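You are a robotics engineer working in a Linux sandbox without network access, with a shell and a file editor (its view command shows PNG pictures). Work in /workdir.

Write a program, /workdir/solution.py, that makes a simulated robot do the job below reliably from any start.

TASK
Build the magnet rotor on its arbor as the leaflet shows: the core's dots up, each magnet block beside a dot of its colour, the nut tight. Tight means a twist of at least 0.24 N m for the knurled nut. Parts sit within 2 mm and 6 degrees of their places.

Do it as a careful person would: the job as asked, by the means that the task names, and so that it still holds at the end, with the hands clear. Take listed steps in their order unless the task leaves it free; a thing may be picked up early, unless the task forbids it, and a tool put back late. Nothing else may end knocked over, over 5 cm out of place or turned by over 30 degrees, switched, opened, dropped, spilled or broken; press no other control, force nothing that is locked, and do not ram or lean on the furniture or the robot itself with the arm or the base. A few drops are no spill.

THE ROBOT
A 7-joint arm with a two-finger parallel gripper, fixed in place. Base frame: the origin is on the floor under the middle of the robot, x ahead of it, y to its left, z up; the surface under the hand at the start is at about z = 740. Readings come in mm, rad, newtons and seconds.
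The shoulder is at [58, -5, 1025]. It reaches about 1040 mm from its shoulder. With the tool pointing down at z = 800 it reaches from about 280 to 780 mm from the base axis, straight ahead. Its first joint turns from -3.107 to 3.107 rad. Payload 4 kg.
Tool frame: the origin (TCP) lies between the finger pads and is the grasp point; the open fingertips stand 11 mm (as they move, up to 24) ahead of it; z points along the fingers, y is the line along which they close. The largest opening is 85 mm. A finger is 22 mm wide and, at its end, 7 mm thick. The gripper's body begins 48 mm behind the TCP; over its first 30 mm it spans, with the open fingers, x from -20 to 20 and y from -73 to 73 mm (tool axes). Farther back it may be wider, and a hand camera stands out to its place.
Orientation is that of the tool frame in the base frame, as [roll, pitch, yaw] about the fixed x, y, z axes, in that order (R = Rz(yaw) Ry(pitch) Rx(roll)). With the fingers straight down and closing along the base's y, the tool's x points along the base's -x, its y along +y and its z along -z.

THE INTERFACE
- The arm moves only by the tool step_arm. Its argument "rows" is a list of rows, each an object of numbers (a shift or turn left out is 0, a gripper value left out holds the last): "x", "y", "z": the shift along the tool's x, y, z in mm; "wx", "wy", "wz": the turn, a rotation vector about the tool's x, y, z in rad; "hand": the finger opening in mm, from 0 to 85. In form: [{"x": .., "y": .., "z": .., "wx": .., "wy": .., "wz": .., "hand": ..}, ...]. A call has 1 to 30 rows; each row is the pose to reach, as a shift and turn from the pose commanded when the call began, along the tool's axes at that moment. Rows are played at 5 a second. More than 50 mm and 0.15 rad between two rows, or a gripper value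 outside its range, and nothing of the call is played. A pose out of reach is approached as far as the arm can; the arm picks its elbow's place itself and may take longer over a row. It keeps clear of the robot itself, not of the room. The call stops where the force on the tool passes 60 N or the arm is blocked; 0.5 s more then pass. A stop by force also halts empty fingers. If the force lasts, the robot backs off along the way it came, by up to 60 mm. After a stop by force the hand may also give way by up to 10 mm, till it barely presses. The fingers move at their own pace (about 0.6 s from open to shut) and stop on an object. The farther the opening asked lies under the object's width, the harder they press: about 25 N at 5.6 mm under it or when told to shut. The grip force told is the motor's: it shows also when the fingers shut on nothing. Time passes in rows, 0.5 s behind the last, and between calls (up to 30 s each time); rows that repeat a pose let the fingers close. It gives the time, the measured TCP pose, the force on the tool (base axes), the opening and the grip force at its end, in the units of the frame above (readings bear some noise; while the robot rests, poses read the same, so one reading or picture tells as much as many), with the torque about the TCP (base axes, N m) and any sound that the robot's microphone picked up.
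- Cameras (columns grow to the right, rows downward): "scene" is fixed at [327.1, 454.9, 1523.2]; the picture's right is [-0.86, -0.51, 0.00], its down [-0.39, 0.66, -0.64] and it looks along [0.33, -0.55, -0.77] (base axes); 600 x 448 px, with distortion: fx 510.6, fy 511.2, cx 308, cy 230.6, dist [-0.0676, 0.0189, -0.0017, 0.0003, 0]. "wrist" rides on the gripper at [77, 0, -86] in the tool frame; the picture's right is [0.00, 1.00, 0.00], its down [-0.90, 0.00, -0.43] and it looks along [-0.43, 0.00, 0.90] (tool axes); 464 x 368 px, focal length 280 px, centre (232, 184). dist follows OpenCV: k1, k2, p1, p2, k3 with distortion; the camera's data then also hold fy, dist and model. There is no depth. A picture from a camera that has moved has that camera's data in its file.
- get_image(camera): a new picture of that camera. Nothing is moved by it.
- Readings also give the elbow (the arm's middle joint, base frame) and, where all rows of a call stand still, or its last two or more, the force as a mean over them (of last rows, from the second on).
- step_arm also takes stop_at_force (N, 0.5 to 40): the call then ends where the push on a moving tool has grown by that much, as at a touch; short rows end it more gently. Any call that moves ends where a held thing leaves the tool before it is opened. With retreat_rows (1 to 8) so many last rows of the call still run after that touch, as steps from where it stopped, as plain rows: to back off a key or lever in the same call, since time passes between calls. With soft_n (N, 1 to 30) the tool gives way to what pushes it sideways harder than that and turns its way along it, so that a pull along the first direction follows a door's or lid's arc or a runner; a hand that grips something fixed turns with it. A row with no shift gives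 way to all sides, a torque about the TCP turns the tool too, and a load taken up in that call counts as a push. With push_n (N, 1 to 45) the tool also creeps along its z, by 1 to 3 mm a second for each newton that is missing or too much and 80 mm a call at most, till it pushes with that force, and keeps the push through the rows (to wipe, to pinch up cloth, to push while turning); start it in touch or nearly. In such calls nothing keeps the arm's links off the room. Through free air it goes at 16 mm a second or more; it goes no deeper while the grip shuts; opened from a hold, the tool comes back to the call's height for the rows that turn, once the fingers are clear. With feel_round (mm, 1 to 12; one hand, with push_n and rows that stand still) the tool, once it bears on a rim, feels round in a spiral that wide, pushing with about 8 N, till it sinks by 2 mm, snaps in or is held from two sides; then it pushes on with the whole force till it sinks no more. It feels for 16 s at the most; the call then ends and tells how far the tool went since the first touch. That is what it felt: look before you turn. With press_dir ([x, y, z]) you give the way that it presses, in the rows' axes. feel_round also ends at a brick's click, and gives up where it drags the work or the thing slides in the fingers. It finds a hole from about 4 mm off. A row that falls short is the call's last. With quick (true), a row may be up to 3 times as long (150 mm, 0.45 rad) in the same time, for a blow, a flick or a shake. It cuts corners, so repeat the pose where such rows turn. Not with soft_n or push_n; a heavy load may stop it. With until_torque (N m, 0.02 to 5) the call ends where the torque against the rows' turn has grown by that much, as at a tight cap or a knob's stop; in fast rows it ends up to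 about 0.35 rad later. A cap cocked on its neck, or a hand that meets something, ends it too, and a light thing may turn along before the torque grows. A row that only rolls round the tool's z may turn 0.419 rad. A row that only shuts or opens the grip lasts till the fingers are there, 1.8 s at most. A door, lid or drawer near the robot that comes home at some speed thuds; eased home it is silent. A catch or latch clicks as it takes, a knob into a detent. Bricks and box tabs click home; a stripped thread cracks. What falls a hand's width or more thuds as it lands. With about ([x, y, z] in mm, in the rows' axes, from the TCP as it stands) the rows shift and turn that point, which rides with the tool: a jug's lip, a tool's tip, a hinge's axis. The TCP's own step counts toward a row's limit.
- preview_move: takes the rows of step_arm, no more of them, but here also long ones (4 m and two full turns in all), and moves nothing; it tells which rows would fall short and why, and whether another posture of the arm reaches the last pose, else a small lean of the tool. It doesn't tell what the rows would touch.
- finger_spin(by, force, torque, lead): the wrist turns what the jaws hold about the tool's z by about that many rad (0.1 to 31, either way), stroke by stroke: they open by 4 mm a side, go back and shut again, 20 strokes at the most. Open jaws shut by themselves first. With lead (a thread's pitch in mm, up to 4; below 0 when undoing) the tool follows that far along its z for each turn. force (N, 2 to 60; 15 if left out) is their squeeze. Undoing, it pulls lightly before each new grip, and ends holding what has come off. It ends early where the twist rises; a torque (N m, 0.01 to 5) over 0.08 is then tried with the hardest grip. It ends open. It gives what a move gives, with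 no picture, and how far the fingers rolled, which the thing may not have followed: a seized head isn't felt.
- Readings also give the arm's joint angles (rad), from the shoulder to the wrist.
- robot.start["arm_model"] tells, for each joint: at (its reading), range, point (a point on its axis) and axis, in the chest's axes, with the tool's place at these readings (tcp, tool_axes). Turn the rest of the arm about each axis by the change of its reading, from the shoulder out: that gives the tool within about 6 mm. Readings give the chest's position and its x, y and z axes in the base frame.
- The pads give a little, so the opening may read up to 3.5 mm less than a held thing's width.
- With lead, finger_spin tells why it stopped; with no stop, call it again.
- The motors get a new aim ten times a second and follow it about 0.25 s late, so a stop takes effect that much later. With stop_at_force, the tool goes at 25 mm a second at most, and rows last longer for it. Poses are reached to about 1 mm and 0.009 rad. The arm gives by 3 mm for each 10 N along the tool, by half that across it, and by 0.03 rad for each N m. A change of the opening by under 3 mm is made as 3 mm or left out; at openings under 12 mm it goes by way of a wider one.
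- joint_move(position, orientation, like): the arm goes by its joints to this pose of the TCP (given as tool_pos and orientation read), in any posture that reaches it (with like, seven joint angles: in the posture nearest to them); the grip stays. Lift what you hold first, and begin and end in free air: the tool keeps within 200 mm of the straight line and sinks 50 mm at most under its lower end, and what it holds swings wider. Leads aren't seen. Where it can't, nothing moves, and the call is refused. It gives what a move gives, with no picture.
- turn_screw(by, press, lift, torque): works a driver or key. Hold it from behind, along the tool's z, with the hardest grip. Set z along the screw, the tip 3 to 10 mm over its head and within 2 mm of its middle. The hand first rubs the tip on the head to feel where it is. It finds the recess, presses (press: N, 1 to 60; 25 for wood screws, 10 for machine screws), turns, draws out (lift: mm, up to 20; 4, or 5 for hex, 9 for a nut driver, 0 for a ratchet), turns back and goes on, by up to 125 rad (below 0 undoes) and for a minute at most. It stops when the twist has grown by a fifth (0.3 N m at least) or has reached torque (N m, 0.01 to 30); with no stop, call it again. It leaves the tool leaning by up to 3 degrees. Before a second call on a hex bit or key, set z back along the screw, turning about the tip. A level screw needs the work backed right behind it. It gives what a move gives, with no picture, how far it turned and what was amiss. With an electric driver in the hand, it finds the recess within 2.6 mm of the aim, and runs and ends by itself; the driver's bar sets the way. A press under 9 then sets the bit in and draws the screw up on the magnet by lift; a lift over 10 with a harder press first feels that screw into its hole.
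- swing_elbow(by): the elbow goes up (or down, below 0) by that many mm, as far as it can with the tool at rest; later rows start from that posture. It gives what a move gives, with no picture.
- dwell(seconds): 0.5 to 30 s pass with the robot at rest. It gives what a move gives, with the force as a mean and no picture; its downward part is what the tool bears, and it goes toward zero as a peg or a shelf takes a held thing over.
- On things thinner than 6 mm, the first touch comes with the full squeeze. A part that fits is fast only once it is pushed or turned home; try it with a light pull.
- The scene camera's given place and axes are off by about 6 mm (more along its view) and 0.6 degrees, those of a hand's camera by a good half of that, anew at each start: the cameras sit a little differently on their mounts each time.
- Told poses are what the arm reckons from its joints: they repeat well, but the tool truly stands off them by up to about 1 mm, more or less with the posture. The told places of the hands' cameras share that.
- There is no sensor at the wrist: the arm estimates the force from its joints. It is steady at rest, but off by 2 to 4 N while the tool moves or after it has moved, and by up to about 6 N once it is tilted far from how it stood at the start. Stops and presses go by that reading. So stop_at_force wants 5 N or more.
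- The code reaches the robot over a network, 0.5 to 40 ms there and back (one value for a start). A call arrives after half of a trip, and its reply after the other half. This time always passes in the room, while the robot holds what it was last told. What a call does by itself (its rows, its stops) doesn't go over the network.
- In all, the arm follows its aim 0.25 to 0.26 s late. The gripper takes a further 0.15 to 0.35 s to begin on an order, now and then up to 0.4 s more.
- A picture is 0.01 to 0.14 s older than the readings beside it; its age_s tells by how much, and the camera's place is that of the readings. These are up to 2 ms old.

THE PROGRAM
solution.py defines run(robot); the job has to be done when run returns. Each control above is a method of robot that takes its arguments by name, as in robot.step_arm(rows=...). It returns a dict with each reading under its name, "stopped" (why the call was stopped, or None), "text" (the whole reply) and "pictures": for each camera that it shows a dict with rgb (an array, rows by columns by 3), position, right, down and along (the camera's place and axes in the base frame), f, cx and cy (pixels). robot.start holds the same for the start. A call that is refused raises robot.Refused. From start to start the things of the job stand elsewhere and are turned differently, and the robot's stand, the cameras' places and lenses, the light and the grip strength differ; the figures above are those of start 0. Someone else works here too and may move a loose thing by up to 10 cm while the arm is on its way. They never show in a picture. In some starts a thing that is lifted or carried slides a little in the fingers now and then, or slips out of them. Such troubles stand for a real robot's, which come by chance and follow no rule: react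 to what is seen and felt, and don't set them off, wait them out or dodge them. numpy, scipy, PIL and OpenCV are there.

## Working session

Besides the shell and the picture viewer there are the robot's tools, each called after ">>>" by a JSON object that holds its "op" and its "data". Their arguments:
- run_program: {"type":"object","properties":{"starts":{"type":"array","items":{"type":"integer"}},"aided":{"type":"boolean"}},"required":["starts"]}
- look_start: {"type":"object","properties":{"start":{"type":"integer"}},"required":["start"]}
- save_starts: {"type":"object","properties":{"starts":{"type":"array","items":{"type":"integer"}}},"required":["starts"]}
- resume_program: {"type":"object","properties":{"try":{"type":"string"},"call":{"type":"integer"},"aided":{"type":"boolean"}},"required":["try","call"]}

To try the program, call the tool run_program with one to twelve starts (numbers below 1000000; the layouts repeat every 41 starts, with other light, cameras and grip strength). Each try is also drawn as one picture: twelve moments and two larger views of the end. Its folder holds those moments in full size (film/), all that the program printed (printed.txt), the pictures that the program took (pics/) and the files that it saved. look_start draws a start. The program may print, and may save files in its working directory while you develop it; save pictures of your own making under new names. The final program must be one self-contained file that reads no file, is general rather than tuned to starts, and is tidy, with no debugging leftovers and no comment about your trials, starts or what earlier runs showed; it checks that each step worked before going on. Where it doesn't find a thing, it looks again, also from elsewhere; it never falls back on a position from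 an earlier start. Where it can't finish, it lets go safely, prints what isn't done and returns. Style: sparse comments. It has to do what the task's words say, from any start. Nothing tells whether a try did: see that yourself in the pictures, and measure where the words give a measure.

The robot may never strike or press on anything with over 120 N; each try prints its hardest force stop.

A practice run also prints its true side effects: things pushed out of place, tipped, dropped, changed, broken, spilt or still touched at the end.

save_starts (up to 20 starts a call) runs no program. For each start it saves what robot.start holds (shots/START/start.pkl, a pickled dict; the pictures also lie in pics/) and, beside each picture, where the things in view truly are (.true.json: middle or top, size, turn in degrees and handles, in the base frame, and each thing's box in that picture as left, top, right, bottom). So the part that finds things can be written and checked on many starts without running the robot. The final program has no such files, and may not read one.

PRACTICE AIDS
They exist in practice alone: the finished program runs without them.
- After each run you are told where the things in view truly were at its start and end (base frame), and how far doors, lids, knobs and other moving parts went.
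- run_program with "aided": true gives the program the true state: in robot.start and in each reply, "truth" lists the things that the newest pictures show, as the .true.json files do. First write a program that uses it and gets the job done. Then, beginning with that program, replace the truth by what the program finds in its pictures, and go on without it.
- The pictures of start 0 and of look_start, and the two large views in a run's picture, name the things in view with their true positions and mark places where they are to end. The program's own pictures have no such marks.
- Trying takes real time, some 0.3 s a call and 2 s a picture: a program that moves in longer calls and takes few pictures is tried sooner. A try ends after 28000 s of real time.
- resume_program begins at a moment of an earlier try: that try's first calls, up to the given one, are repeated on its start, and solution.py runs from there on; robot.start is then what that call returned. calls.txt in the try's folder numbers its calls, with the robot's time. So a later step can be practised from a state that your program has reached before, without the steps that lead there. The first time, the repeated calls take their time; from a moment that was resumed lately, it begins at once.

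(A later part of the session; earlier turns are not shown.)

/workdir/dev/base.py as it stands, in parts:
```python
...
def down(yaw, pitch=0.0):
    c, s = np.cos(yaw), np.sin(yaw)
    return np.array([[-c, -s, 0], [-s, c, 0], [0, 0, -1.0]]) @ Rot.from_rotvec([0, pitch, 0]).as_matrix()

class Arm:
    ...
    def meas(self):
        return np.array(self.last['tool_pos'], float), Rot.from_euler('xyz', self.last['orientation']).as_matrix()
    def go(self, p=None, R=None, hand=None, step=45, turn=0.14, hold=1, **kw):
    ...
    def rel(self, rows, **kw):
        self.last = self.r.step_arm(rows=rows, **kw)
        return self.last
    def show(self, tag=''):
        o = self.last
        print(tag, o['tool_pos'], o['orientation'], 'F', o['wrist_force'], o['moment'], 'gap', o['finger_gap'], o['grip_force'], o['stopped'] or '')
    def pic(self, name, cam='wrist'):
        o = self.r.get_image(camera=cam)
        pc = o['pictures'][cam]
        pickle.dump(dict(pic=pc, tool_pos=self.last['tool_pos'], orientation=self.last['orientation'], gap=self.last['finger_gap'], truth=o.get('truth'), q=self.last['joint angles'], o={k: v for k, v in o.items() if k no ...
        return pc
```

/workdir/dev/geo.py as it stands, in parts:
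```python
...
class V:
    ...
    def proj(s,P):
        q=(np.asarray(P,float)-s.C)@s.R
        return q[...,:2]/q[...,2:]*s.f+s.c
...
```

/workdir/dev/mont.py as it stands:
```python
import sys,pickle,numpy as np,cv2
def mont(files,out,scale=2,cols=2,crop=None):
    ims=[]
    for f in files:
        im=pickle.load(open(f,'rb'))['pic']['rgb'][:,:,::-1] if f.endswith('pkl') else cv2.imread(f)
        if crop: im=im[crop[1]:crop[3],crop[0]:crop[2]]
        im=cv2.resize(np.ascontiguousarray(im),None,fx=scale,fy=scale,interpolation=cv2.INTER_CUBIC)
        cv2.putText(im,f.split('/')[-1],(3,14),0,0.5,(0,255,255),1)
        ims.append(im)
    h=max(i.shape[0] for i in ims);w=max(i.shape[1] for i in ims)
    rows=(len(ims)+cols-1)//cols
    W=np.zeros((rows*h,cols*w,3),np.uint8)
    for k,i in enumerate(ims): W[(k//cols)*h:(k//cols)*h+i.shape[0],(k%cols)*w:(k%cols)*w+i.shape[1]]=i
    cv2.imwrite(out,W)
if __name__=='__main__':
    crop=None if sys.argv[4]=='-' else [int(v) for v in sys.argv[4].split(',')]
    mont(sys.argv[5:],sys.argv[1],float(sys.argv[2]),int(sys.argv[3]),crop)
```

View /workdir/pics/a.png

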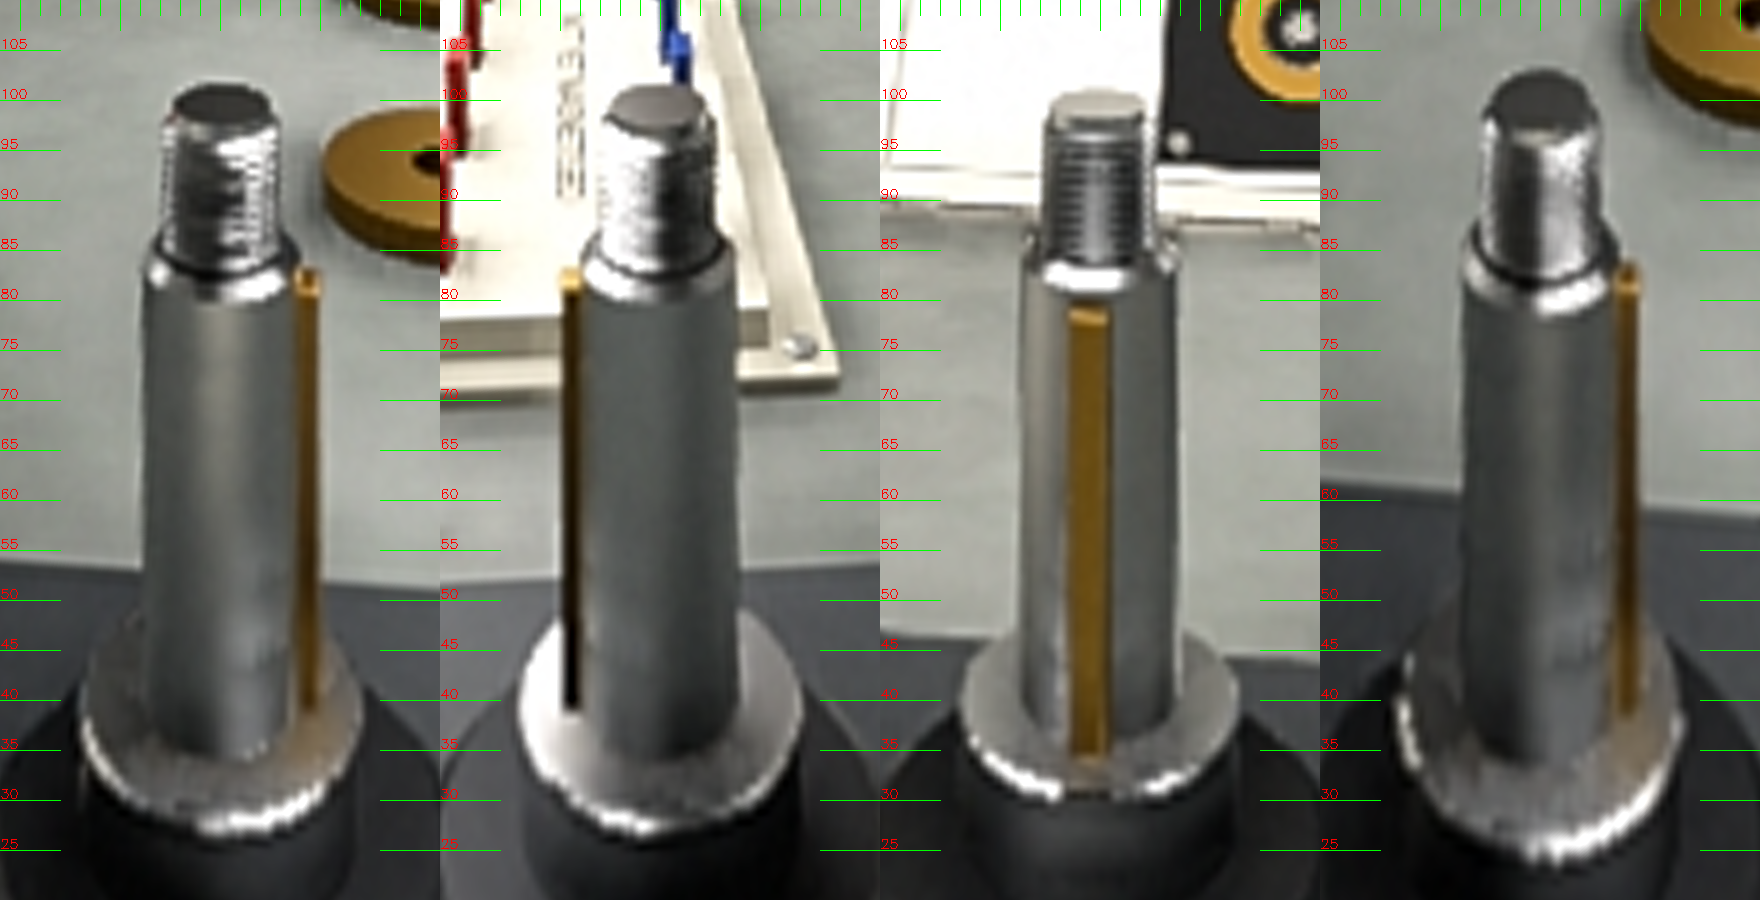

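```bash
cd /workdir; cat > dev/ov3.py <<'E'
import sys; sys.path.insert(0,'dev')
from geo import *
def top(v,c,R,S=12):
    x,y=np.meshgrid(np.arange(-R,R,1/S),np.arange(R,-R,-1/S))
    uv=v.proj(np.stack([x+c[0],y+c[1],0*x+c[2]],-1)).astype(np.float32)
    im=cv2.remap(np.ascontiguousarray(v.rgb[:,:,::-1]),uv[...,0],uv[...,1],cv2.INTER_CUBIC)
    im=(255*(im/255.)**0.6).astype(np.uint8)
    for k in range(-R,R,2):
        cv2.line(im,((k+R)*S,0),((k+R)*S,25 if k%10==0 else 10),(0,255,0),1); cv2.line(im,(0,(k+R)*S),(25 if k%10==0 else 10,(k+R)*S),(0,255,0),1)
    return im
if __name__=='__main__':
    a=top(V('runs/004_start0/corev.pkl'),[627,-219,770],34)
    b=top(V('runs/004_start0/ring.pkl'),[549,-50,748],34)
    cv2.imwrite('pics/a.png',np.hstack([a,b]))
E
python3 dev/ov3.py
```

```text
(no output)
```

View /workdir/pics/a.png

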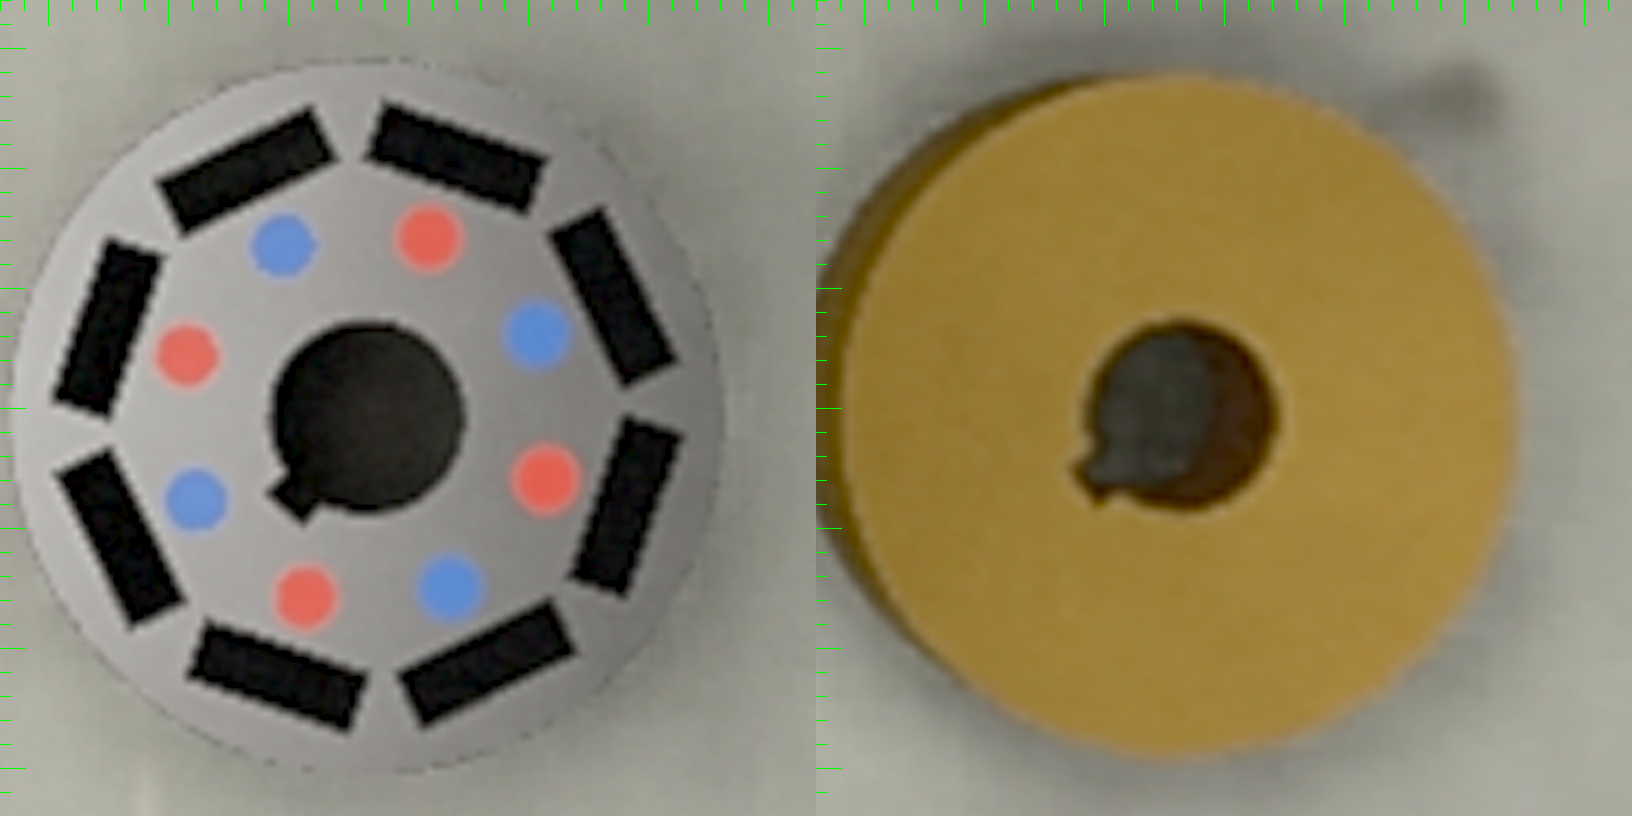

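```bash
cd /workdir; cat > dev/ex3.py <<'E'
def run(robot):
    a = Arm(robot)
    R = down(3.14)
    a.last = robot.joint_move(position=[600, 0, 950], orientation=[3.1416, 0, 0], like=[0, .7, 0, 1.3, 0, 1.1, 0])
    print(a.last['text'])
    a.go([620, 0, 900], R)
    p0, R0 = a.meas()
    cmd = np.zeros(6)
    def do(tag, *rows, **kw):
        nonlocal cmd
        a.rel([dict(zip(('x', 'y', 'z', 'wx', 'wy', 'wz'), map(float, r))) for r in rows], **kw)
        cmd = cmd + np.r_[rows[-1], np.zeros(6 - len(rows[-1]))]
        p, Rm = a.meas()
        m = np.r_[R0.T @ (p - p0), Rot.from_matrix(R0.T @ Rm).as_rotvec()]
        print(tag, 'cmd', cmd[:3].round(2), (cmd[3:] * 1e3).round(0), 'err', (m - cmd)[:3].round(2), ((m - cmd)[3:] * 1e3).round(0), a.last['wrist_force'])
    for i in range(6):
        do('A+', (5, 0, 0)); do('A-', (-4.8, 0, 0))
    for i in range(6):
        do('B+', (0.2, 0, -4)); do('B-', (0, 0, 4))
    for i in range(6):
        do('C', (0, 0.2, -6), (0, 0.2, 0))
    for i in range(6):
        do('D', (0, 0.2, -20), (0, 0.2, -20), (0, 0.2, 0))
    for i in range(8):
        do('E', (0, 0, 0, 0, 0, 0.05), (0, 0, 0, 0, 0, 0.002))
    for i in range(8):
        do('F', (0, 0, 1.5))
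    for i in range(6):
        do('G', (0.15, 0, -2.5))
    for i in range(4):
        do('H', *[(0.2, 0, k) for k in (2, 4, 6, 8, 10)], stop_at_force=8)
        do('H', (0, 0, -10))
    for i in range(3):
        a.last = robot.dwell(seconds=1); do('I', (0, 0, 0))
E
cat dev/base.py dev/ex3.py > solution.py
```

```text
(no output)
```

>>> {"op": "run_program", "data": {"starts": [4], "aided": true}}

```text
start 4: the program ran to its end; ended at 71 s after 74 calls; force stops 0; side effects: none; picture: runs/006_start4/film.png
truly, at the start (base frame, mm): rotor core middle [747.0, -106.0, 755.0], turned 39.0 degrees; end ring middle [597.0, -301.0, 744.0], turned -104.0 degrees; end ring middle [604.0, -178.0, 744.0], turned 105.0 degrees; magnet block middle [605.0, 267.0, 759.0], turned 0.0 degrees; magnet block middle [655.0, 267.0, 759.0], turned 0.0 degrees; magnet block middle [605.0, 222.0, 759.0], turned 0.0 degrees; magnet block middle [655.0, 222.0, 759.0], turned 0.0 degrees; magnet block middle [605.0, 177.0, 759.0], turned 0.0 degrees; magnet block middle [655.0, 177.0, 759.0], turned 0.0 degrees; magnet block middle [605.0, 132.0, 759.0], turned 0.0 degrees; magnet block middle [655.0, 132.0, 759.0], turned 0.0 degrees; knurled nut middle [744.0, -344.0, 746.0], turned 126.0 degrees
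truly, at the end (base frame, mm): rotor core middle [747.0, -106.0, 755.0], turned 39.0 degrees; end ring middle [597.0, -301.0, 744.0], turned -104.0 degrees; end ring middle [604.0, -178.0, 744.0], turned 105.0 degrees; magnet block middle [605.0, 267.0, 759.0], turned 0.0 degrees; magnet block middle [655.0, 267.0, 759.0], turned 0.0 degrees; magnet block middle [605.0, 222.0, 759.0], turned 0.0 degrees; magnet block middle [655.0, 222.0, 759.0], turned 0.0 degrees; magnet block middle [605.0, 177.0, 759.0], turned 0.0 degrees; magnet block middle [655.0, 177.0, 759.0], turned 0.0 degrees; magnet block middle [605.0, 132.0, 759.0], turned 0.0 degrees; magnet block middle [655.0, 132.0, 759.0], turned 0.0 degrees; leaflet middle [961.0, 73.0, 873.0], turned -93.0 degrees
10.] err [-0.1 -0.2 -0.5] [2. 2. 2.] [0.3, 1.2, -0.6]
E cmd [2.4 2.4 0. ] [ 0.  0. 12.] err [-0.1 -0.2 -0.4] [2. 2. 4.] [0.6, 1.4, -0.6]
E cmd [2.4 2.4 0. ] [ 0.  0. 14.] err [-0.1 -0.4 -0.3] [2. 2. 2.] [0.8, 0.8, -0.9]
E cmd [2.4 2.4 0. ] [ 0.  0. 16.] err [ 0.  -0.3 -0.3] [4. 2. 2.] [-0.3, 1.0, 0.3]
F cmd [2.4 2.4 1.5] [ 0.  0. 16.] err [-0.1  0.  -0.5] [4. 2. 2.] [-0.8, 0.4, -0.2]
F cmd [2.4 2.4 3. ] [ 0.  0. 16.] err [-0.11  0.   -0.3 ] [4. 2. 2.] [-0.8, 0.7, 0.1]
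F cmd [2.4 2.4 4.5] [ 0.  0. 16.] err [-0.21 -0.09 -0.4 ] [4. 2. 2.] [-0.5, 0.2, 0.9]
F cmd [2.4 2.4 6. ] [ 0.  0. 16.] err [-0.32 -0.09 -0.4 ] [4. 2. 2.] [-0.6, 0.8, 0.9]
F cmd [2.4 2.4 7.5] [ 0.  0. 16.] err [-0.22 -0.19 -0.7 ] [4. 2. 2.] [-0.5, 1.0, 1.2]
F cmd [2.4 2.4 9. ] [ 0.  0. 16.] err [ 0.17  0.01 -0.3 ] [4. 2. 2.] [-1.2, 1.2, 1.3]
F cmd [ 2.4  2.4 10.5] [ 0.  0. 16.] err [-0.03  0.02 -0.1 ] [4. 2. 2.] [-1.1, 0.4, 0.7]
F cmd [ 2.4  2.4 12. ] [ 0.  0. 16.] err [-0.03 -0.08 -0.5 ] [4. 2. 2.] [-1.1, -0.6, 1.5]
G cmd [2.55 2.4  9.5 ] [ 0.  0. 16.] err [-0.28  0.11 -0.2 ] [4. 2. 2.] [-2.1, -0.7, 0.0]
G cmd [2.7 2.4 7. ] [ 0.  0. 16.] err [ 0.28 -0.39 -0.39] [4. 2. 2.] [-0.7, -0.2, 0.1]
G cmd [2.85 2.4  4.5 ] [ 0.  0. 16.] err [-0.16 -0.19  0.  ] [4. 2. 2.] [-0.6, 0.0, 0.7]
G cmd [3.  2.4 2. ] [ 0.  0. 16.] err [-0.01 -0.3  -0.29] [4. 2. 2.] [-0.1, -0.4, 0.4]
G cmd [ 3.15  2.4  -0.5 ] [ 0.  0. 16.] err [-0.45 -0.3  -0.3 ] [4. 2. 2.] [0.3, -0.6, 0.0]
G cmd [ 3.3  2.4 -3. ] [ 0.  0. 16.] err [-0.69 -0.21 -0.2 ] [4. 2. 2.] [0.9, -0.9, 0.3]
H cmd [3.5 2.4 7. ] [ 0.  0. 16.] err [-0.32 -0.09 -0.29] [4. 0. 2.] [-0.7, -0.1, 1.0]
H cmd [ 3.5  2.4 -3. ] [ 0.  0. 16.] err [-0.69 -0.31 -0.29] [4. 2. 2.] [-0.6, -0.8, 0.0]
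H cmd [3.7 2.4 7. ] [ 0.  0. 16.] err [-0.42 -0.29 -0.19] [4. 0. 2.] [-0.8, -0.8, 0.8]
H cmd [ 3.7  2.4 -3. ] [ 0.  0. 16.] err [-0.69 -0.31 -0.79] [4. 2. 2.] [0.4, 0.6, 0.6]
H cmd [3.9 2.4 7. ] [ 0.  0. 16.] err [-0.42 -0.39 -0.49] [4. 0. 2.] [-1.0, 0.5, 3.4]
H cmd [ 3.9  2.4 -3. ] [ 0.  0. 16.] err [-0.79 -0.31 -0.69] [4. 2. 2.] [-1.9, 0.8, 0.9]
H cmd [4.1 2.4 7. ] [ 0.  0. 16.] err [-0.82 -0.09  0.11] [4. 0. 2.] [-1.7, -0.3, 2.0]
H cmd [ 4.1  2.4 -3. ] [ 0.  0. 16.] err [-0.69 -0.11 -0.19] [4. 2. 2.] [-1.1, 0.8, 0.3]
I cmd [ 4.1  2.4 -3. ] [ 0.  0. 16.] err [-0.59 -0.    0.01] [4. 2. 2.] [-1.1, 0.7, 0.3]
I cmd [ 4.1  2.4 -3. ] [ 0.  0. 16.] err [-0.69 -0.    0.01] [4. 2. 2.] [-1.2, 0.8, 0.3]
I cmd [ 4.1  2.4 -3. ] [ 0.  0. 16.] err [-0.69 -0.    0.01] [4. 2. 2.] [-1.2, 0.7, 0.3]
```

```bash
cd /workdir; d=$(ls -d runs/* | tail -1); echo $d; head -62 $d/printed.txt | cut -c1-200
```

```text
runs/006_start4
t: 7.5
tool_pos: [600.6, -0.1, 949.4]
orientation: [3.14, 0.003, -0.001]
wrist_force: [-0.6, -0.1, 1.7]
moment: [-0.08, 0.05, -0.05]
finger_gap: 85.2
grip_force: 0.0
joint angles: [-0.01, 0.625, -0.017, 1.293, 0.012, 1.227, -0.009]
elbow: [306.2, -8.0, 1365.9]
chest position: [-0.1, 0.0, 1024.8]
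chest axes: [[1.0, 0.0, 0.0], [0.0, 1.0, 0.0], [0.0, 0.0, 1.0]]
A+ cmd [5. 0. 0.] [0. 0. 0.] err [-0.4  -0.3  -0.79] [0. 0. 0.] [-1.6, 0.8, 1.1]
A- cmd [0.2 0.  0. ] [0. 0. 0.] err [ 0.1 -0.3 -0.8] [ 0.  4. -0.] [-1.2, -0.8, 0.6]
A+ cmd [5.2 0.  0. ] [0. 0. 0.] err [-0.3  -0.5   0.42] [0. 0. 0.] [-1.4, -0.6, -0.2]
A- cmd [0.4 0.  0. ] [0. 0. 0.] err [ 0.  -0.5 -0.5] [-0.  2. -0.] [0.2, -1.1, -0.1]
A+ cmd [5.4 0.  0. ] [0. 0. 0.] err [-0.5  -0.3   0.32] [0. 0. 0.] [-2.2, -1.7, 0.2]
A- cmd [0.6 0.  0. ] [0. 0. 0.] err [ 0.5  0.1 -0.2] [-0.  2. -0.] [-0.9, -0.7, 0.0]
A+ cmd [5.6 0.  0. ] [0. 0. 0.] err [ 0.   -0.5  -0.58] [0. 0. 0.] [-2.5, -0.8, 1.2]
A- cmd [0.8 0.  0. ] [0. 0. 0.] err [-0.6 -0.6 -0.2] [-0.  2. -0.] [-0.9, -1.4, 0.8]
A+ cmd [5.8 0.  0. ] [0. 0. 0.] err [-0.1  -0.2   0.22] [0. 0. 0.] [-1.8, -1.6, -0.6]
A- cmd [1. 0. 0.] [0. 0. 0.] err [ 0.7  -0.3  -0.39] [ 0.  4. -0.] [0.6, -0.7, -0.2]
A+ cmd [6. 0. 0.] [0. 0. 0.] err [-0.7  -0.8   0.22] [0. 0. 0.] [0.1, 0.3, 0.1]
A- cmd [1.2 0.  0. ] [0. 0. 0.] err [-0.1 -0.3 -1.1] [ 0.  4. -0.] [0.7, 2.2, 0.3]
B+ cmd [ 1.4  0.  -4. ] [0. 0. 0.] err [-0.49 -0.51 -0.6 ] [-0.  2. -0.] [0.2, 1.7, 1.0]
B- cmd [1.4 0.  0. ] [0. 0. 0.] err [-0.1 -0.3 -0.4] [-0.  2. -0.] [-0.2, 0.8, 1.2]
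B+ cmd [ 1.6  0.  -4. ] [0. 0. 0.] err [-0.29 -0.21 -0.8 ] [-0.  2. -0.] [0.9, 1.5, 1.2]
B- cmd [1.6 0.  0. ] [0. 0. 0.] err [-0.2 -0.1 -0.1] [-0.  2. -0.] [-0.8, 0.6, 2.1]
B+ cmd [ 1.8  0.  -4. ] [0. 0. 0.] err [-0.19 -0.71 -0.09] [-0.  2. -0.] [-1.9, -0.6, 1.0]
B- cmd [1.8 0.  0. ] [0. 0. 0.] err [ 0.2  -0.3   0.31] [-0.  2. -0.] [-1.3, 0.5, 1.7]
B+ cmd [ 2.  0. -4.] [0. 0. 0.] err [-0.29 -0.41 -0.49] [-0.  2. -0.] [-0.9, 0.3, 0.0]
B- cmd [2. 0. 0.] [0. 0. 0.] err [-0.2  -0.3   0.01] [-0.  2. -0.] [-0.5, -0.3, -0.1]
B+ cmd [ 2.2  0.  -4. ] [0. 0. 0.] err [-0.19 -0.21 -0.59] [-0.  2. -0.] [0.1, -0.6, -0.1]
B- cmd [2.2 0.  0. ] [0. 0. 0.] err [-0.2  -0.2  -0.49] [-0.  2. -0.] [-0.8, -0.1, 0.7]
B+ cmd [ 2.4  0.  -4. ] [0. 0. 0.] err [-0.59 -0.41 -0.39] [-0.  2. -0.] [-1.0, -0.6, -0.3]
B- cmd [2.4 0.  0. ] [0. 0. 0.] err [ 0.6  -0.9   0.11] [-0.  2. -0.] [-1.6, -0.2, 0.6]
C cmd [2.4 0.2 0. ] [0. 0. 0.] err [-0.3  -0.5  -0.29] [-0.  2. -0.] [-0.1, 0.5, 1.3]
C cmd [2.4 0.4 0. ] [0. 0. 0.] err [-0.3  -0.6   0.21] [-0.  2. -0.] [-1.3, -0.2, 2.3]
C cmd [2.4 0.6 0. ] [0. 0. 0.] err [-0.2  -0.6  -0.29] [-0.  2. -0.] [-0.2, -1.6, 0.0]
C cmd [2.4 0.8 0. ] [0. 0. 0.] err [ 0.   -0.7  -0.09] [-0.  2. -0.] [-1.0, -0.8, 0.7]
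C cmd [2.4 1.  0. ] [0. 0. 0.] err [ 0.1  -0.6  -0.49] [-0.  2. -0.] [-0.4, -0.2, -0.1]
C cmd [2.4 1.2 0. ] [0. 0. 0.] err [-0.1  -0.5   0.01] [-0.  2. -0.] [-0.6, -0.6, 1.3]
D cmd [2.4 1.4 0. ] [0. 0. 0.] err [-0.2 -0.  -0.8] [-0.  2. -0.] [1.5, -2.4, 1.3]
D cmd [2.4 1.6 0. ] [0. 0. 0.] err [-0.2 -0.  -0.4] [-0.  2. -0.] [-0.4, 0.7, 1.8]
D cmd [2.4 1.8 0. ] [0. 0. 0.] err [ 0.   -0.5  -0.19] [-0.  2. -0.] [-0.1, 0.4, 1.0]
D cmd [2.4 2.  0. ] [0. 0. 0.] err [-0.2 -0.2 -0.5] [-0.  2. -0.] [2.5, 0.6, 0.4]
D cmd [2.4 2.2 0. ] [0. 0. 0.] err [ 0.4  -0.4  -0.49] [-0.  2. -0.] [1.2, -0.2, 2.4]
D cmd [2.4 2.4 0. ] [0. 0. 0.] err [ 0.1  0.1 -0.4] [-0.  2. -0.] [0.5, -0.7, 1.7]
E cmd [2.4 2.4 0. ] [0. 0. 2.] err [-0.1  0.1 -0.7] [-0.  2. -2.] [-0.4, -1.5, 0.5]
E cmd [2.4 2.4 0. ] [0. 0. 4.] err [-0.3 -0.7 -0.7] [ 2.  2. -1.] [-0.5, 0.6, 1.2]
E cmd [2.4 2.4 0. ] [0. 0. 6.] err [-0.3 -0.8 -0.6] [2. 2. 4.] [0.3, 0.3, 0.3]
E cmd [2.4 2.4 0. ] [0. 0. 8.] err [-0.2 -0.6 -0.6] [ 2.  2. -1.] [-0.2, -0.7, -0.4]
E cmd [2.4 2.4 0. ] [ 0.  0. 10.] err [-0.1 -0.2 -0.5] [2. 2. 2.] [0.3, 1.2, -0.6]
E cmd [2.4 2.4 0. ] [ 0.  0. 12.] err [-0.1 -0.2 -0.4] [2. 2. 4.] [0.6, 1.4, -0.6]
E cmd [2.4 2.4 0. ] [ 0.  0. 14.] err [-0.1 -0.4 -0.3] [2. 2. 2.] [0.8, 0.8, -0.9]
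E cmd [2.4 2.4 0. ] [ 0.  0. 16.] err [ 0.  -0.3 -0.3] [4. 2. 2.] [-0.3, 1.0, 0.3]
F cmd [2.4 2.4 1.5] [ 0.  0. 16.] err [-0.1  0.  -0.5] [4. 2. 2.] [-0.8, 0.4, -0.2]
F cmd [2.4 2.4 3. ] [ 0.  0. 16.] err [-0.11  0.   -0.3 ] [4. 2. 2.] [-0.8, 0.7, 0.1]
F cmd [2.4 2.4 4.5] [ 0.  0. 16.] err [-0.21 -0.09 -0.4 ] [4. 2. 2.] [-0.5, 0.2, 0.9]
F cmd [2.4 2.4 6. ] [ 0.  0. 16.] err [-0.32 -0.09 -0.4 ] [4. 2. 2.] [-0.6, 0.8, 0.9]
F cmd [2.4 2.4 7.5] [ 0.  0. 16.] err [-0.22 -0.19 -0.7 ] [4. 2. 2.] [-0.5, 1.0, 1.2]
F cmd [2.4 2.4 9. ] [ 0.  0. 16.] err [ 0.17  0.01 -0.3 ] [4. 2. 2.] [-1.2, 1.2, 1.3]
F cmd [ 2.4  2.4 10.5] [ 0.  0. 16.] err [-0.03  0.02 -0.1 ] [4. 2. 2.] [-1.1, 0.4, 0.7]
```

```bash
cd /workdir; cat >> dev/base.py <<'E'

def Rt(th, pitch=0.0):
    return down(th + np.pi, pitch)
def tip(gap):
    return float(np.interp(gap, [0, 14, 30, 55, 70, 85], [24, 24, 23.5, 20, 16.5, 11]))
E
cat > dev/ex4.py <<'E'
def run(robot):
    a = Arm(robot)
    a.last = robot.joint_move(position=[500, 0, 1050], orientation=[3.1416, 0, 0], like=[0, .7, 0, 1.3, 0, 1.1, 0])
    for i, th in enumerate((0, 1.0, 2.0, -1.0, -2.0)):
        if i == 3: a.go(None, Rt(0.5))
        a.go([480, 330, 1080], Rt(th + 0.6)); a.pic(f'hand{i}', 'scene')
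    a.go([500, 0, 1000], Rt(0))
    A = np.array([640, 0, 740.])
    d = np.radians
    # ring: yaw 105 -> 180
    th0 = d(-75)
    a.go([604, -178, 850], Rt(th0), hand=70); a.pic('r_above')
    a.go([604, -178, 762], Rt(th0), step=20, stop_at_force=10); a.show('down'); a.pic('r_pre')
    a.rel([{'hand': 0}]); a.show('grip'); a.pic('r_grip')
    a.go([604, -178, 900]); a.show('lift'); a.pic('r_lift')
    a.go(A + [0, 0, 130], Rt(0)); a.show('over'); a.pic('r_over')
    for dx, dy, dth in [(0, 0, 0), (1, 0, 0), (-1, 0, 0), (0, 1, 0), (0, -1, 0), (0, 1.7, 0), (0, 3, 0), (0, 0, 3), (0, 0, -3), (0, 0, 6), (0, 0, -6), (0, 0, 15)]:
        a.go(A + [dx, dy, 128], Rt(d(dth))); a.go(A + [dx, dy, 125], Rt(d(dth))); a.show(f'  try {dx} {dy} {dth}')
        a.rel([{'z': 3 * k} for k in range(1, 12)], stop_at_force=12); a.show('     ->')
        a.rel([{'z': -8 * k} for k in range(1, 5)])
    a.go(A + [0, 0, 128], Rt(0)); a.go(A + [0, 0, 125], Rt(0))
    a.rel([{'z': 4 * k} for k in range(1, 20)], stop_at_force=12); a.show('seat'); print(a.last['text']); a.pic('r_seat')
    a.rel([{'hand': 70}]); a.show('open')
    a.go(A + [0, 0, 160]); a.pic('r_done')
    # core: yaw 39 -> 180
    th0 = d(-100)
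    a.go([747, -106, 850], Rt(th0), hand=75); a.pic('c_above')
    a.go([747, -106, 772], Rt(th0), step=20, stop_at_force=10); a.show('down'); a.pic('c_pre')
    a.rel([{'hand': 0}]); a.show('grip'); a.pic('c_grip')
    a.go([735, -106, 900]); a.show('lift'); a.pic('c_lift')
    th1 = d(41)
    a.go(A + [0, 0, 150], Rt(th1)); a.show('over'); a.pic('c_over')
    for dx, dy, dth in [(0, 0, 0), (1, 0, 0), (-1, 0, 0), (0, 1, 0), (0, -1, 0), (0, 0, 3), (0, 0, -3), (0, 0, 6), (0, 0, -6)]:
        a.go(A + [dx, dy, 140], Rt(th1 + d(dth))); a.go(A + [dx, dy, 136], Rt(th1 + d(dth))); a.show(f'  try {dx} {dy} {dth}')
        a.rel([{'z': 3 * k} for k in range(1, 14)], stop_at_force=12); a.show('     ->')
        a.rel([{'z': -8 * k} for k in range(1, 6)])
    a.go(A + [0, 0, 140], Rt(th1)); a.go(A + [0, 0, 136], Rt(th1))
    a.rel([{'z': 4 * k} for k in range(1, 20)], stop_at_force=12); a.show('seat'); a.pic('c_seat')
    a.rel([{'hand': 75}]); a.show('open')
    a.go(A + [0, 0, 160]); a.pic('c_done')
E
cat dev/base.py dev/ex4.py > solution.py
```

```text
(no output)
```

>>> {"op": "run_program", "data": {"starts": [4], "aided": true}}

```text
start 4: the program ran to its end; ended at 195 s after 131 calls; force stops 0; side effects: none; picture: runs/007_start4/film.png
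truly, at the start (base frame, mm): rotor core middle [747.0, -106.0, 755.0], turned 39.0 degrees; end ring middle [597.0, -301.0, 744.0], turned -104.0 degrees; end ring middle [604.0, -178.0, 744.0], turned 105.0 degrees; magnet block middle [605.0, 267.0, 759.0], turned 0.0 degrees; magnet block middle [655.0, 267.0, 759.0], turned 0.0 degrees; magnet block middle [605.0, 222.0, 759.0], turned 0.0 degrees; magnet block middle [655.0, 222.0, 759.0], turned 0.0 degrees; magnet block middle [605.0, 177.0, 759.0], turned 0.0 degrees; magnet block middle [655.0, 177.0, 759.0], turned 0.0 degrees; magnet block middle [605.0, 132.0, 759.0], turned 0.0 degrees; magnet block middle [655.0, 132.0, 759.0], turned 0.0 degrees; knurled nut middle [744.0, -344.0, 746.0], turned 126.0 degrees
truly, at the end (base frame, mm): rotor core middle [640.0, 0.0, 803.0], turned -179.0 degrees; end ring middle [597.0, -301.0, 744.0], turned -104.0 degrees; end ring middle [640.0, 0.0, 784.0], turned 179.0 degrees; magnet block middle [605.0, 267.0, 759.0], turned 0.0 degrees; magnet block middle [655.0, 267.0, 759.0], turned 0.0 degrees; magnet block middle [605.0, 222.0, 759.0], turned 0.0 degrees; magnet block middle [655.0, 222.0, 759.0], turned 0.0 degrees; magnet block middle [605.0, 177.0, 759.0], turned 0.0 degrees; magnet block middle [655.0, 177.0, 759.0], turned 0.0 degrees; magnet block middle [605.0, 132.0, 759.0], turned 0.0 degrees; magnet block middle [655.0, 132.0, 759.0], turned 0.0 degrees; knurled nut middle [744.0, -344.0, 746.0], turned 126.0 degrees; leaflet middle [961.0, 73.0, 873.0], turned -93.0 degrees
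41.1, 0.2, 875.2] [-3.135, 0.0, 0.717] F [2.5, 0.6, -4.0] [-0.13, 0.4, 0.05] gap 57.5 41.2 
     -> [640.6, -0.0, 836.5] [-3.136, 0.0, 0.717] F [0.3, -2.3, -2.7] [0.19, -0.06, 0.25] gap 57.5 41.9 
  try -1 0 0 [638.6, -0.0, 876.0] [3.14, 0.002, 0.717] F [-0.6, 1.9, -3.9] [-0.31, -0.1, -0.07] gap 57.5 41.3 
     -> [640.2, 0.1, 837.8] [3.138, 0.0, 0.717] F [3.3, -0.1, -2.9] [0.06, 0.1, -0.03] gap 57.5 41.6 
  try 0 1 0 [640.3, 1.5, 875.8] [3.14, 0.002, 0.717] F [-0.4, 1.1, -3.3] [-0.3, -0.05, 0.03] gap 57.5 41.8 
     -> [640.4, 0.4, 837.2] [-3.14, 0.002, 0.709] F [1.5, -3.7, -1.2] [-0.02, 0.12, -0.01] gap 57.5 41.4 
  try 0 -1 0 [639.7, -1.7, 875.6] [3.138, 0.004, 0.718] F [-0.7, -0.5, -2.8] [0.1, -0.04, 0.11] gap 57.5 41.5 
     -> [640.2, -0.1, 837.0] [3.139, -0.009, 0.717] F [1.2, 1.4, -3.0] [0.19, 0.19, -0.08] gap 57.5 41.6 
  try 0 0 3 [639.9, -0.2, 876.6] [-3.142, -0.002, 0.765] F [-0.1, 0.7, -3.1] [-0.18, 0.09, 0.06] gap 57.5 41.5 
     -> [640.3, -0.1, 837.1] [-3.142, -0.002, 0.765] F [0.6, 0.2, -3.7] [-0.19, 0.12, 0.13] gap 57.5 41.5 
  try 0 0 -3 [640.4, -0.4, 875.4] [-3.14, 0.0, 0.663] F [-0.9, -0.2, -2.7] [-0.12, -0.05, -0.02] gap 57.5 41.8 
     -> [641.2, 0.6, 852.7] [3.14, -0.005, 0.672] F [3.2, 0.4, -2.0] [0.0, 0.18, 0.33] gap 57.5 41.4 stopped in row 12: the force on the tool changed by as much as was asked; the commanded pose now lies on the row's line, as far along as the tool got
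  try 0 0 6 [640.2, 0.3, 876.2] [3.142, 0.0, 0.82] F [0.0, -0.2, -3.5] [-0.01, 0.15, 0.08] gap 57.5 42.0 
     -> [640.1, 0.5, 853.4] [-3.14, 0.0, 0.817] F [-0.6, -0.3, -0.3] [0.12, 0.07, -0.06] gap 57.5 40.7 stopped in row 11: the force on the tool changed by as much as was asked; the commanded pose now lies on the row's line, as far along as the tool got
  try 0 0 -6 [640.3, -0.1, 875.9] [-3.141, 0.0, 0.608] F [-0.5, -0.1, -0.6] [-0.13, 0.06, 0.01] gap 57.5 41.0 
     -> [641.7, 0.8, 853.1] [3.14, -0.007, 0.613] F [0.7, 0.2, -2.2] [0.11, -0.19, 0.03] gap 57.5 41.1 stopped in row 13: the force on the tool changed by as much as was asked; the commanded pose now lies on the row's line, as far along as the tool got
seat [640.5, -0.1, 850.4] [3.138, -0.005, 0.719] F [-0.5, 0.2, -3.2] [-0.14, -0.02, 0.12] gap 57.5 40.9 stopped in row 10: the force on the tool changed by as much as was asked; the commanded pose now lies on the row's line, as far along as the tool got
open [640.0, -0.1, 850.4] [3.14, 0.004, 0.71] F [-0.9, -1.0, -0.7] [0.15, 0.07, 0.22] gap 75.2 0.0
```

```bash
cd /workdir; d=$(ls -d runs/* | tail -1); echo $d; grep -v STOP $d/printed.txt | head -56 | cut -c1-170
```

```text
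runs/007_start4
down [603.8, -178.0, 762.1] [3.14, 0.004, -1.307] F [0.2, -0.8, 2.5] [-0.04, 0.06, 0.05] gap 70.0 0.0 
grip [603.8, -178.0, 762.2] [3.14, 0.004, -1.307] F [0.6, -0.7, 2.4] [-0.05, 0.07, 0.04] gap 54.8 41.3 
lift [603.5, -177.6, 900.6] [3.139, 0.004, -1.307] F [-0.2, 1.1, -0.1] [-0.23, 0.18, -0.03] gap 54.8 41.7 
over [640.5, -0.2, 869.0] [-3.14, -0.003, -0.002] F [-0.3, -1.5, -0.9] [0.12, 0.02, 0.11] gap 54.8 41.8 
  try 0 0 0 [638.8, 0.2, 864.4] [3.14, 0.005, 0.005] F [0.5, -0.6, -0.3] [-0.12, 0.07, 0.0] gap 54.8 40.9 
     -> [639.4, -0.5, 831.5] [3.138, 0.003, 0.005] F [0.2, 1.5, -0.4] [-0.31, 0.05, 0.07] gap 54.8 41.8 
  try 1 0 0 [641.3, 0.0, 865.4] [-3.14, -0.004, 0.005] F [-1.2, -0.1, 0.2] [-0.17, -0.08, 0.07] gap 54.8 41.4 
     -> [641.1, -0.2, 846.3] [-3.14, -0.002, 0.003] F [-2.1, -0.2, 1.6] [0.01, 0.1, 0.01] gap 54.8 41.8 stopped in row 10: the force on the tool changed by as much as was
  try -1 0 0 [639.8, -0.3, 865.0] [-3.14, -0.005, 0.005] F [1.4, 0.4, 0.7] [-0.17, 0.17, -0.03] gap 54.8 41.7 
     -> [639.2, -0.3, 831.5] [-3.14, -0.004, 0.003] F [-0.5, 0.1, 1.1] [-0.27, 0.02, 0.13] gap 54.8 41.7 
  try 0 1 0 [639.7, 1.0, 864.4] [3.14, 0.003, 0.005] F [-0.1, 0.3, -1.0] [-0.2, 0.01, 0.12] gap 54.8 41.7 
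     -> [639.5, -0.0, 831.9] [3.138, 0.003, 0.003] F [-2.6, -1.8, 2.1] [-0.27, -0.22, 0.09] gap 54.8 41.8 
  try 0 -1 0 [639.3, -0.0, 864.9] [3.141, 0.0, 0.004] F [0.5, 0.3, -0.5] [-0.04, 0.04, 0.05] gap 54.8 41.3 
     -> [639.6, -0.2, 832.1] [3.141, 0.0, 0.004] F [0.7, -0.2, 0.2] [-0.16, 0.07, -0.02] gap 54.8 41.5 
  try 0 1.7 0 [640.3, 1.2, 864.9] [-3.141, 0.0, -0.006] F [-0.1, -0.7, -2.1] [0.02, -0.04, 0.02] gap 54.8 41.3 
     -> [639.7, -0.1, 831.9] [3.14, 0.001, -0.006] F [0.0, -1.9, 1.6] [-0.32, 0.1, 0.12] gap 54.8 41.4 
  try 0 3 0 [639.1, 3.6, 864.1] [3.142, 0.001, -0.005] F [-0.9, 0.8, 1.2] [-0.16, -0.09, 0.16] gap 54.8 41.8 
     -> [639.6, 3.7, 861.0] [3.142, 0.001, -0.005] F [-1.8, -0.4, 1.5] [-0.1, -0.11, 0.19] gap 54.8 41.6 stopped in row 5: the force on the tool changed by as much as was
  try 0 0 3 [640.6, 0.2, 865.4] [-3.142, 0.001, 0.056] F [-1.4, -0.9, -0.6] [-0.05, -0.11, -0.04] gap 54.8 41.6 
     -> [640.2, 0.0, 845.5] [-3.142, 0.003, 0.056] F [-0.5, 0.2, 0.2] [-0.04, 0.17, -0.02] gap 54.8 41.1 stopped in row 11: the force on the tool changed by as much as wa
  try 0 0 -3 [640.7, 0.3, 865.0] [-3.141, 0.002, -0.06] F [-0.3, 0.2, 0.5] [-0.01, -0.01, -0.06] gap 54.8 41.6 
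     -> [639.9, -0.3, 844.6] [-3.141, 0.003, -0.061] F [-1.2, -1.9, -0.4] [0.22, 0.1, 0.12] gap 54.8 42.2 stopped in row 11: the force on the tool changed by as much as w
  try 0 0 6 [640.1, -0.9, 864.6] [3.133, 0.002, 0.11] F [-1.3, 0.1, -0.9] [-0.14, -0.13, -0.08] gap 54.8 42.0 
     -> [639.4, 0.0, 842.7] [3.135, 0.003, 0.11] F [0.8, 0.5, 1.3] [-0.19, 0.23, -0.15] gap 54.8 41.5 stopped in row 11: the force on the tool changed by as much as was a
  try 0 0 -6 [640.1, -0.4, 865.0] [-3.136, -0.003, -0.105] F [-0.6, 0.1, -2.2] [-0.15, 0.07, 0.02] gap 54.8 42.0 
     -> [639.3, -0.4, 842.7] [-3.138, -0.002, -0.105] F [0.1, -0.4, 0.8] [-0.09, 0.09, 0.1] gap 54.8 41.9 stopped in row 11: the force on the tool changed by as much as w
  try 0 0 15 [640.8, -0.2, 865.4] [3.141, 0.004, 0.26] F [0.0, -1.0, 0.9] [0.09, 0.02, -0.02] gap 54.8 42.1 
     -> [639.9, -0.4, 844.9] [3.141, 0.005, 0.26] F [-0.4, 0.0, -0.2] [-0.16, 0.18, 0.07] gap 54.8 42.0 stopped in row 11: the force on the tool changed by as much as was
seat [639.6, -0.1, 844.3] [3.136, -0.009, 0.002] F [-1.5, -1.9, -0.6] [0.04, 0.03, 0.03] gap 54.8 41.6 stopped in row 8: the force on the tool changed by as much as was a
t: 113.3
tool_pos: [639.6, -0.1, 844.3]
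orientation: [3.136, -0.009, 0.002]
wrist_force: [-1.5, -1.9, -0.6]
moment: [0.04, 0.03, 0.03]
finger_gap: 54.8
grip_force: 41.6
joint angles: [-0.08, 0.826, -0.155, 1.283, 0.138, 1.037, -0.093]
elbow: [367.0, -30.1, 1311.1]
joints allow a turn about the tool's z of: [3.665, -3.665]
chest position: [-0.1, 0.0, 1024.8]
chest axes: [[1.0, 0.0, 0.0], [0.0, 1.0, 0.0], [0.0, 0.0, 1.0]]
stopped in row 8: the force on the tool changed by as much as was asked; the commanded pose now lies on the row's line, as far along as the tool got
open [640.3, 0.4, 845.1] [3.136, -0.009, 0.002] F [-0.3, -0.8, 1.0] [-0.03, -0.09, 0.09] gap 70.5 0.1 
down [747.2, -107.0, 772.6] [3.14, -0.002, -1.747] F [0.0, -1.3, 0.0] [0.14, 0.03, 0.07] gap 75.2 0.1 
grip [747.4, -106.8, 772.8] [3.14, 0.0, -1.747] F [0.3, -1.4, 0.7] [0.11, 0.21, 0.03] gap 58.0 41.6 
lift [735.0, -106.0, 900.2] [-3.138, -0.003, -1.747] F [-1.1, -0.2, -2.0] [0.0, -0.03, 0.02] gap 58.0 42.2 
over [639.1, -0.0, 890.4] [-3.138, -0.002, 0.716] F [0.8, -3.1, -5.3] [0.45, 0.23, -0.03] gap 58.0 41.1 
  try 0 0 0 [639.3, -0.0, 876.1] [-3.137, -0.002, 0.723] F [0.6, -1.6, -4.7] [0.19, 0.1, 0.07] gap 58.0 41.5 
     -> [640.7, -0.1, 837.1] [-3.138, -0.004, 0.723] F [2.8, 0.6, -1.3] [-0.06, -0.07, 0.06] gap 58.0 41.8 
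  try 1 0 0 [641.1, 0.2, 875.2] [-3.135, 0.0, 0.717] F [2.5, 0.6, -4.0] [-0.13, 0.4, 0.05] gap 57.5 41.2 
     -> [640.6, -0.0, 836.5] [-3.136, 0.0, 0.717] F [0.3, -2.3, -2.7] [0.19, -0.06, 0.25] gap 57.5 41.9 
  try -1 0 0 [638.6, -0.0, 876.0] [3.14, 0.002, 0.717] F [-0.6, 1.9, -3.9] [-0.31, -0.1, -0.07] gap 57.5 41.3 
     -> [640.2, 0.1, 837.8] [3.138, 0.0, 0.717] F [3.3, -0.1, -2.9] [0.06, 0.1, -0.03] gap 57.5 41.6 
  try 0 1 0 [640.3, 1.5, 875.8] [3.14, 0.002, 0.717] F [-0.4, 1.1, -3.3] [-0.3, -0.05, 0.03] gap 57.5 41.8 
     -> [640.4, 0.4, 837.2] [-3.14, 0.002, 0.709] F [1.5, -3.7, -1.2] [-0.02, 0.12, -0.01] gap 57.5 41.4 
  try 0 -1 0 [639.7, -1.7, 875.6] [3.138, 0.004, 0.718] F [-0.7, -0.5, -2.8] [0.1, -0.04, 0.11] gap 57.5 41.5 
```

```bash
cd /workdir/runs/007_start4; python3 ../../dev/mont.py /workdir/pics/a.png 2 4 120,100,345,368 r_pre.pkl r_lift.pkl r_over.pkl r_seat.pkl c_pre.pkl c_over.pkl c_seat.pkl c_done.pkl; python3 ../../dev/mont.py /workdir/pics/b.png 1 3 - hand0.pkl hand1.pkl hand2.pkl hand3.pkl hand4.pkl
```

```text
(no output)
```

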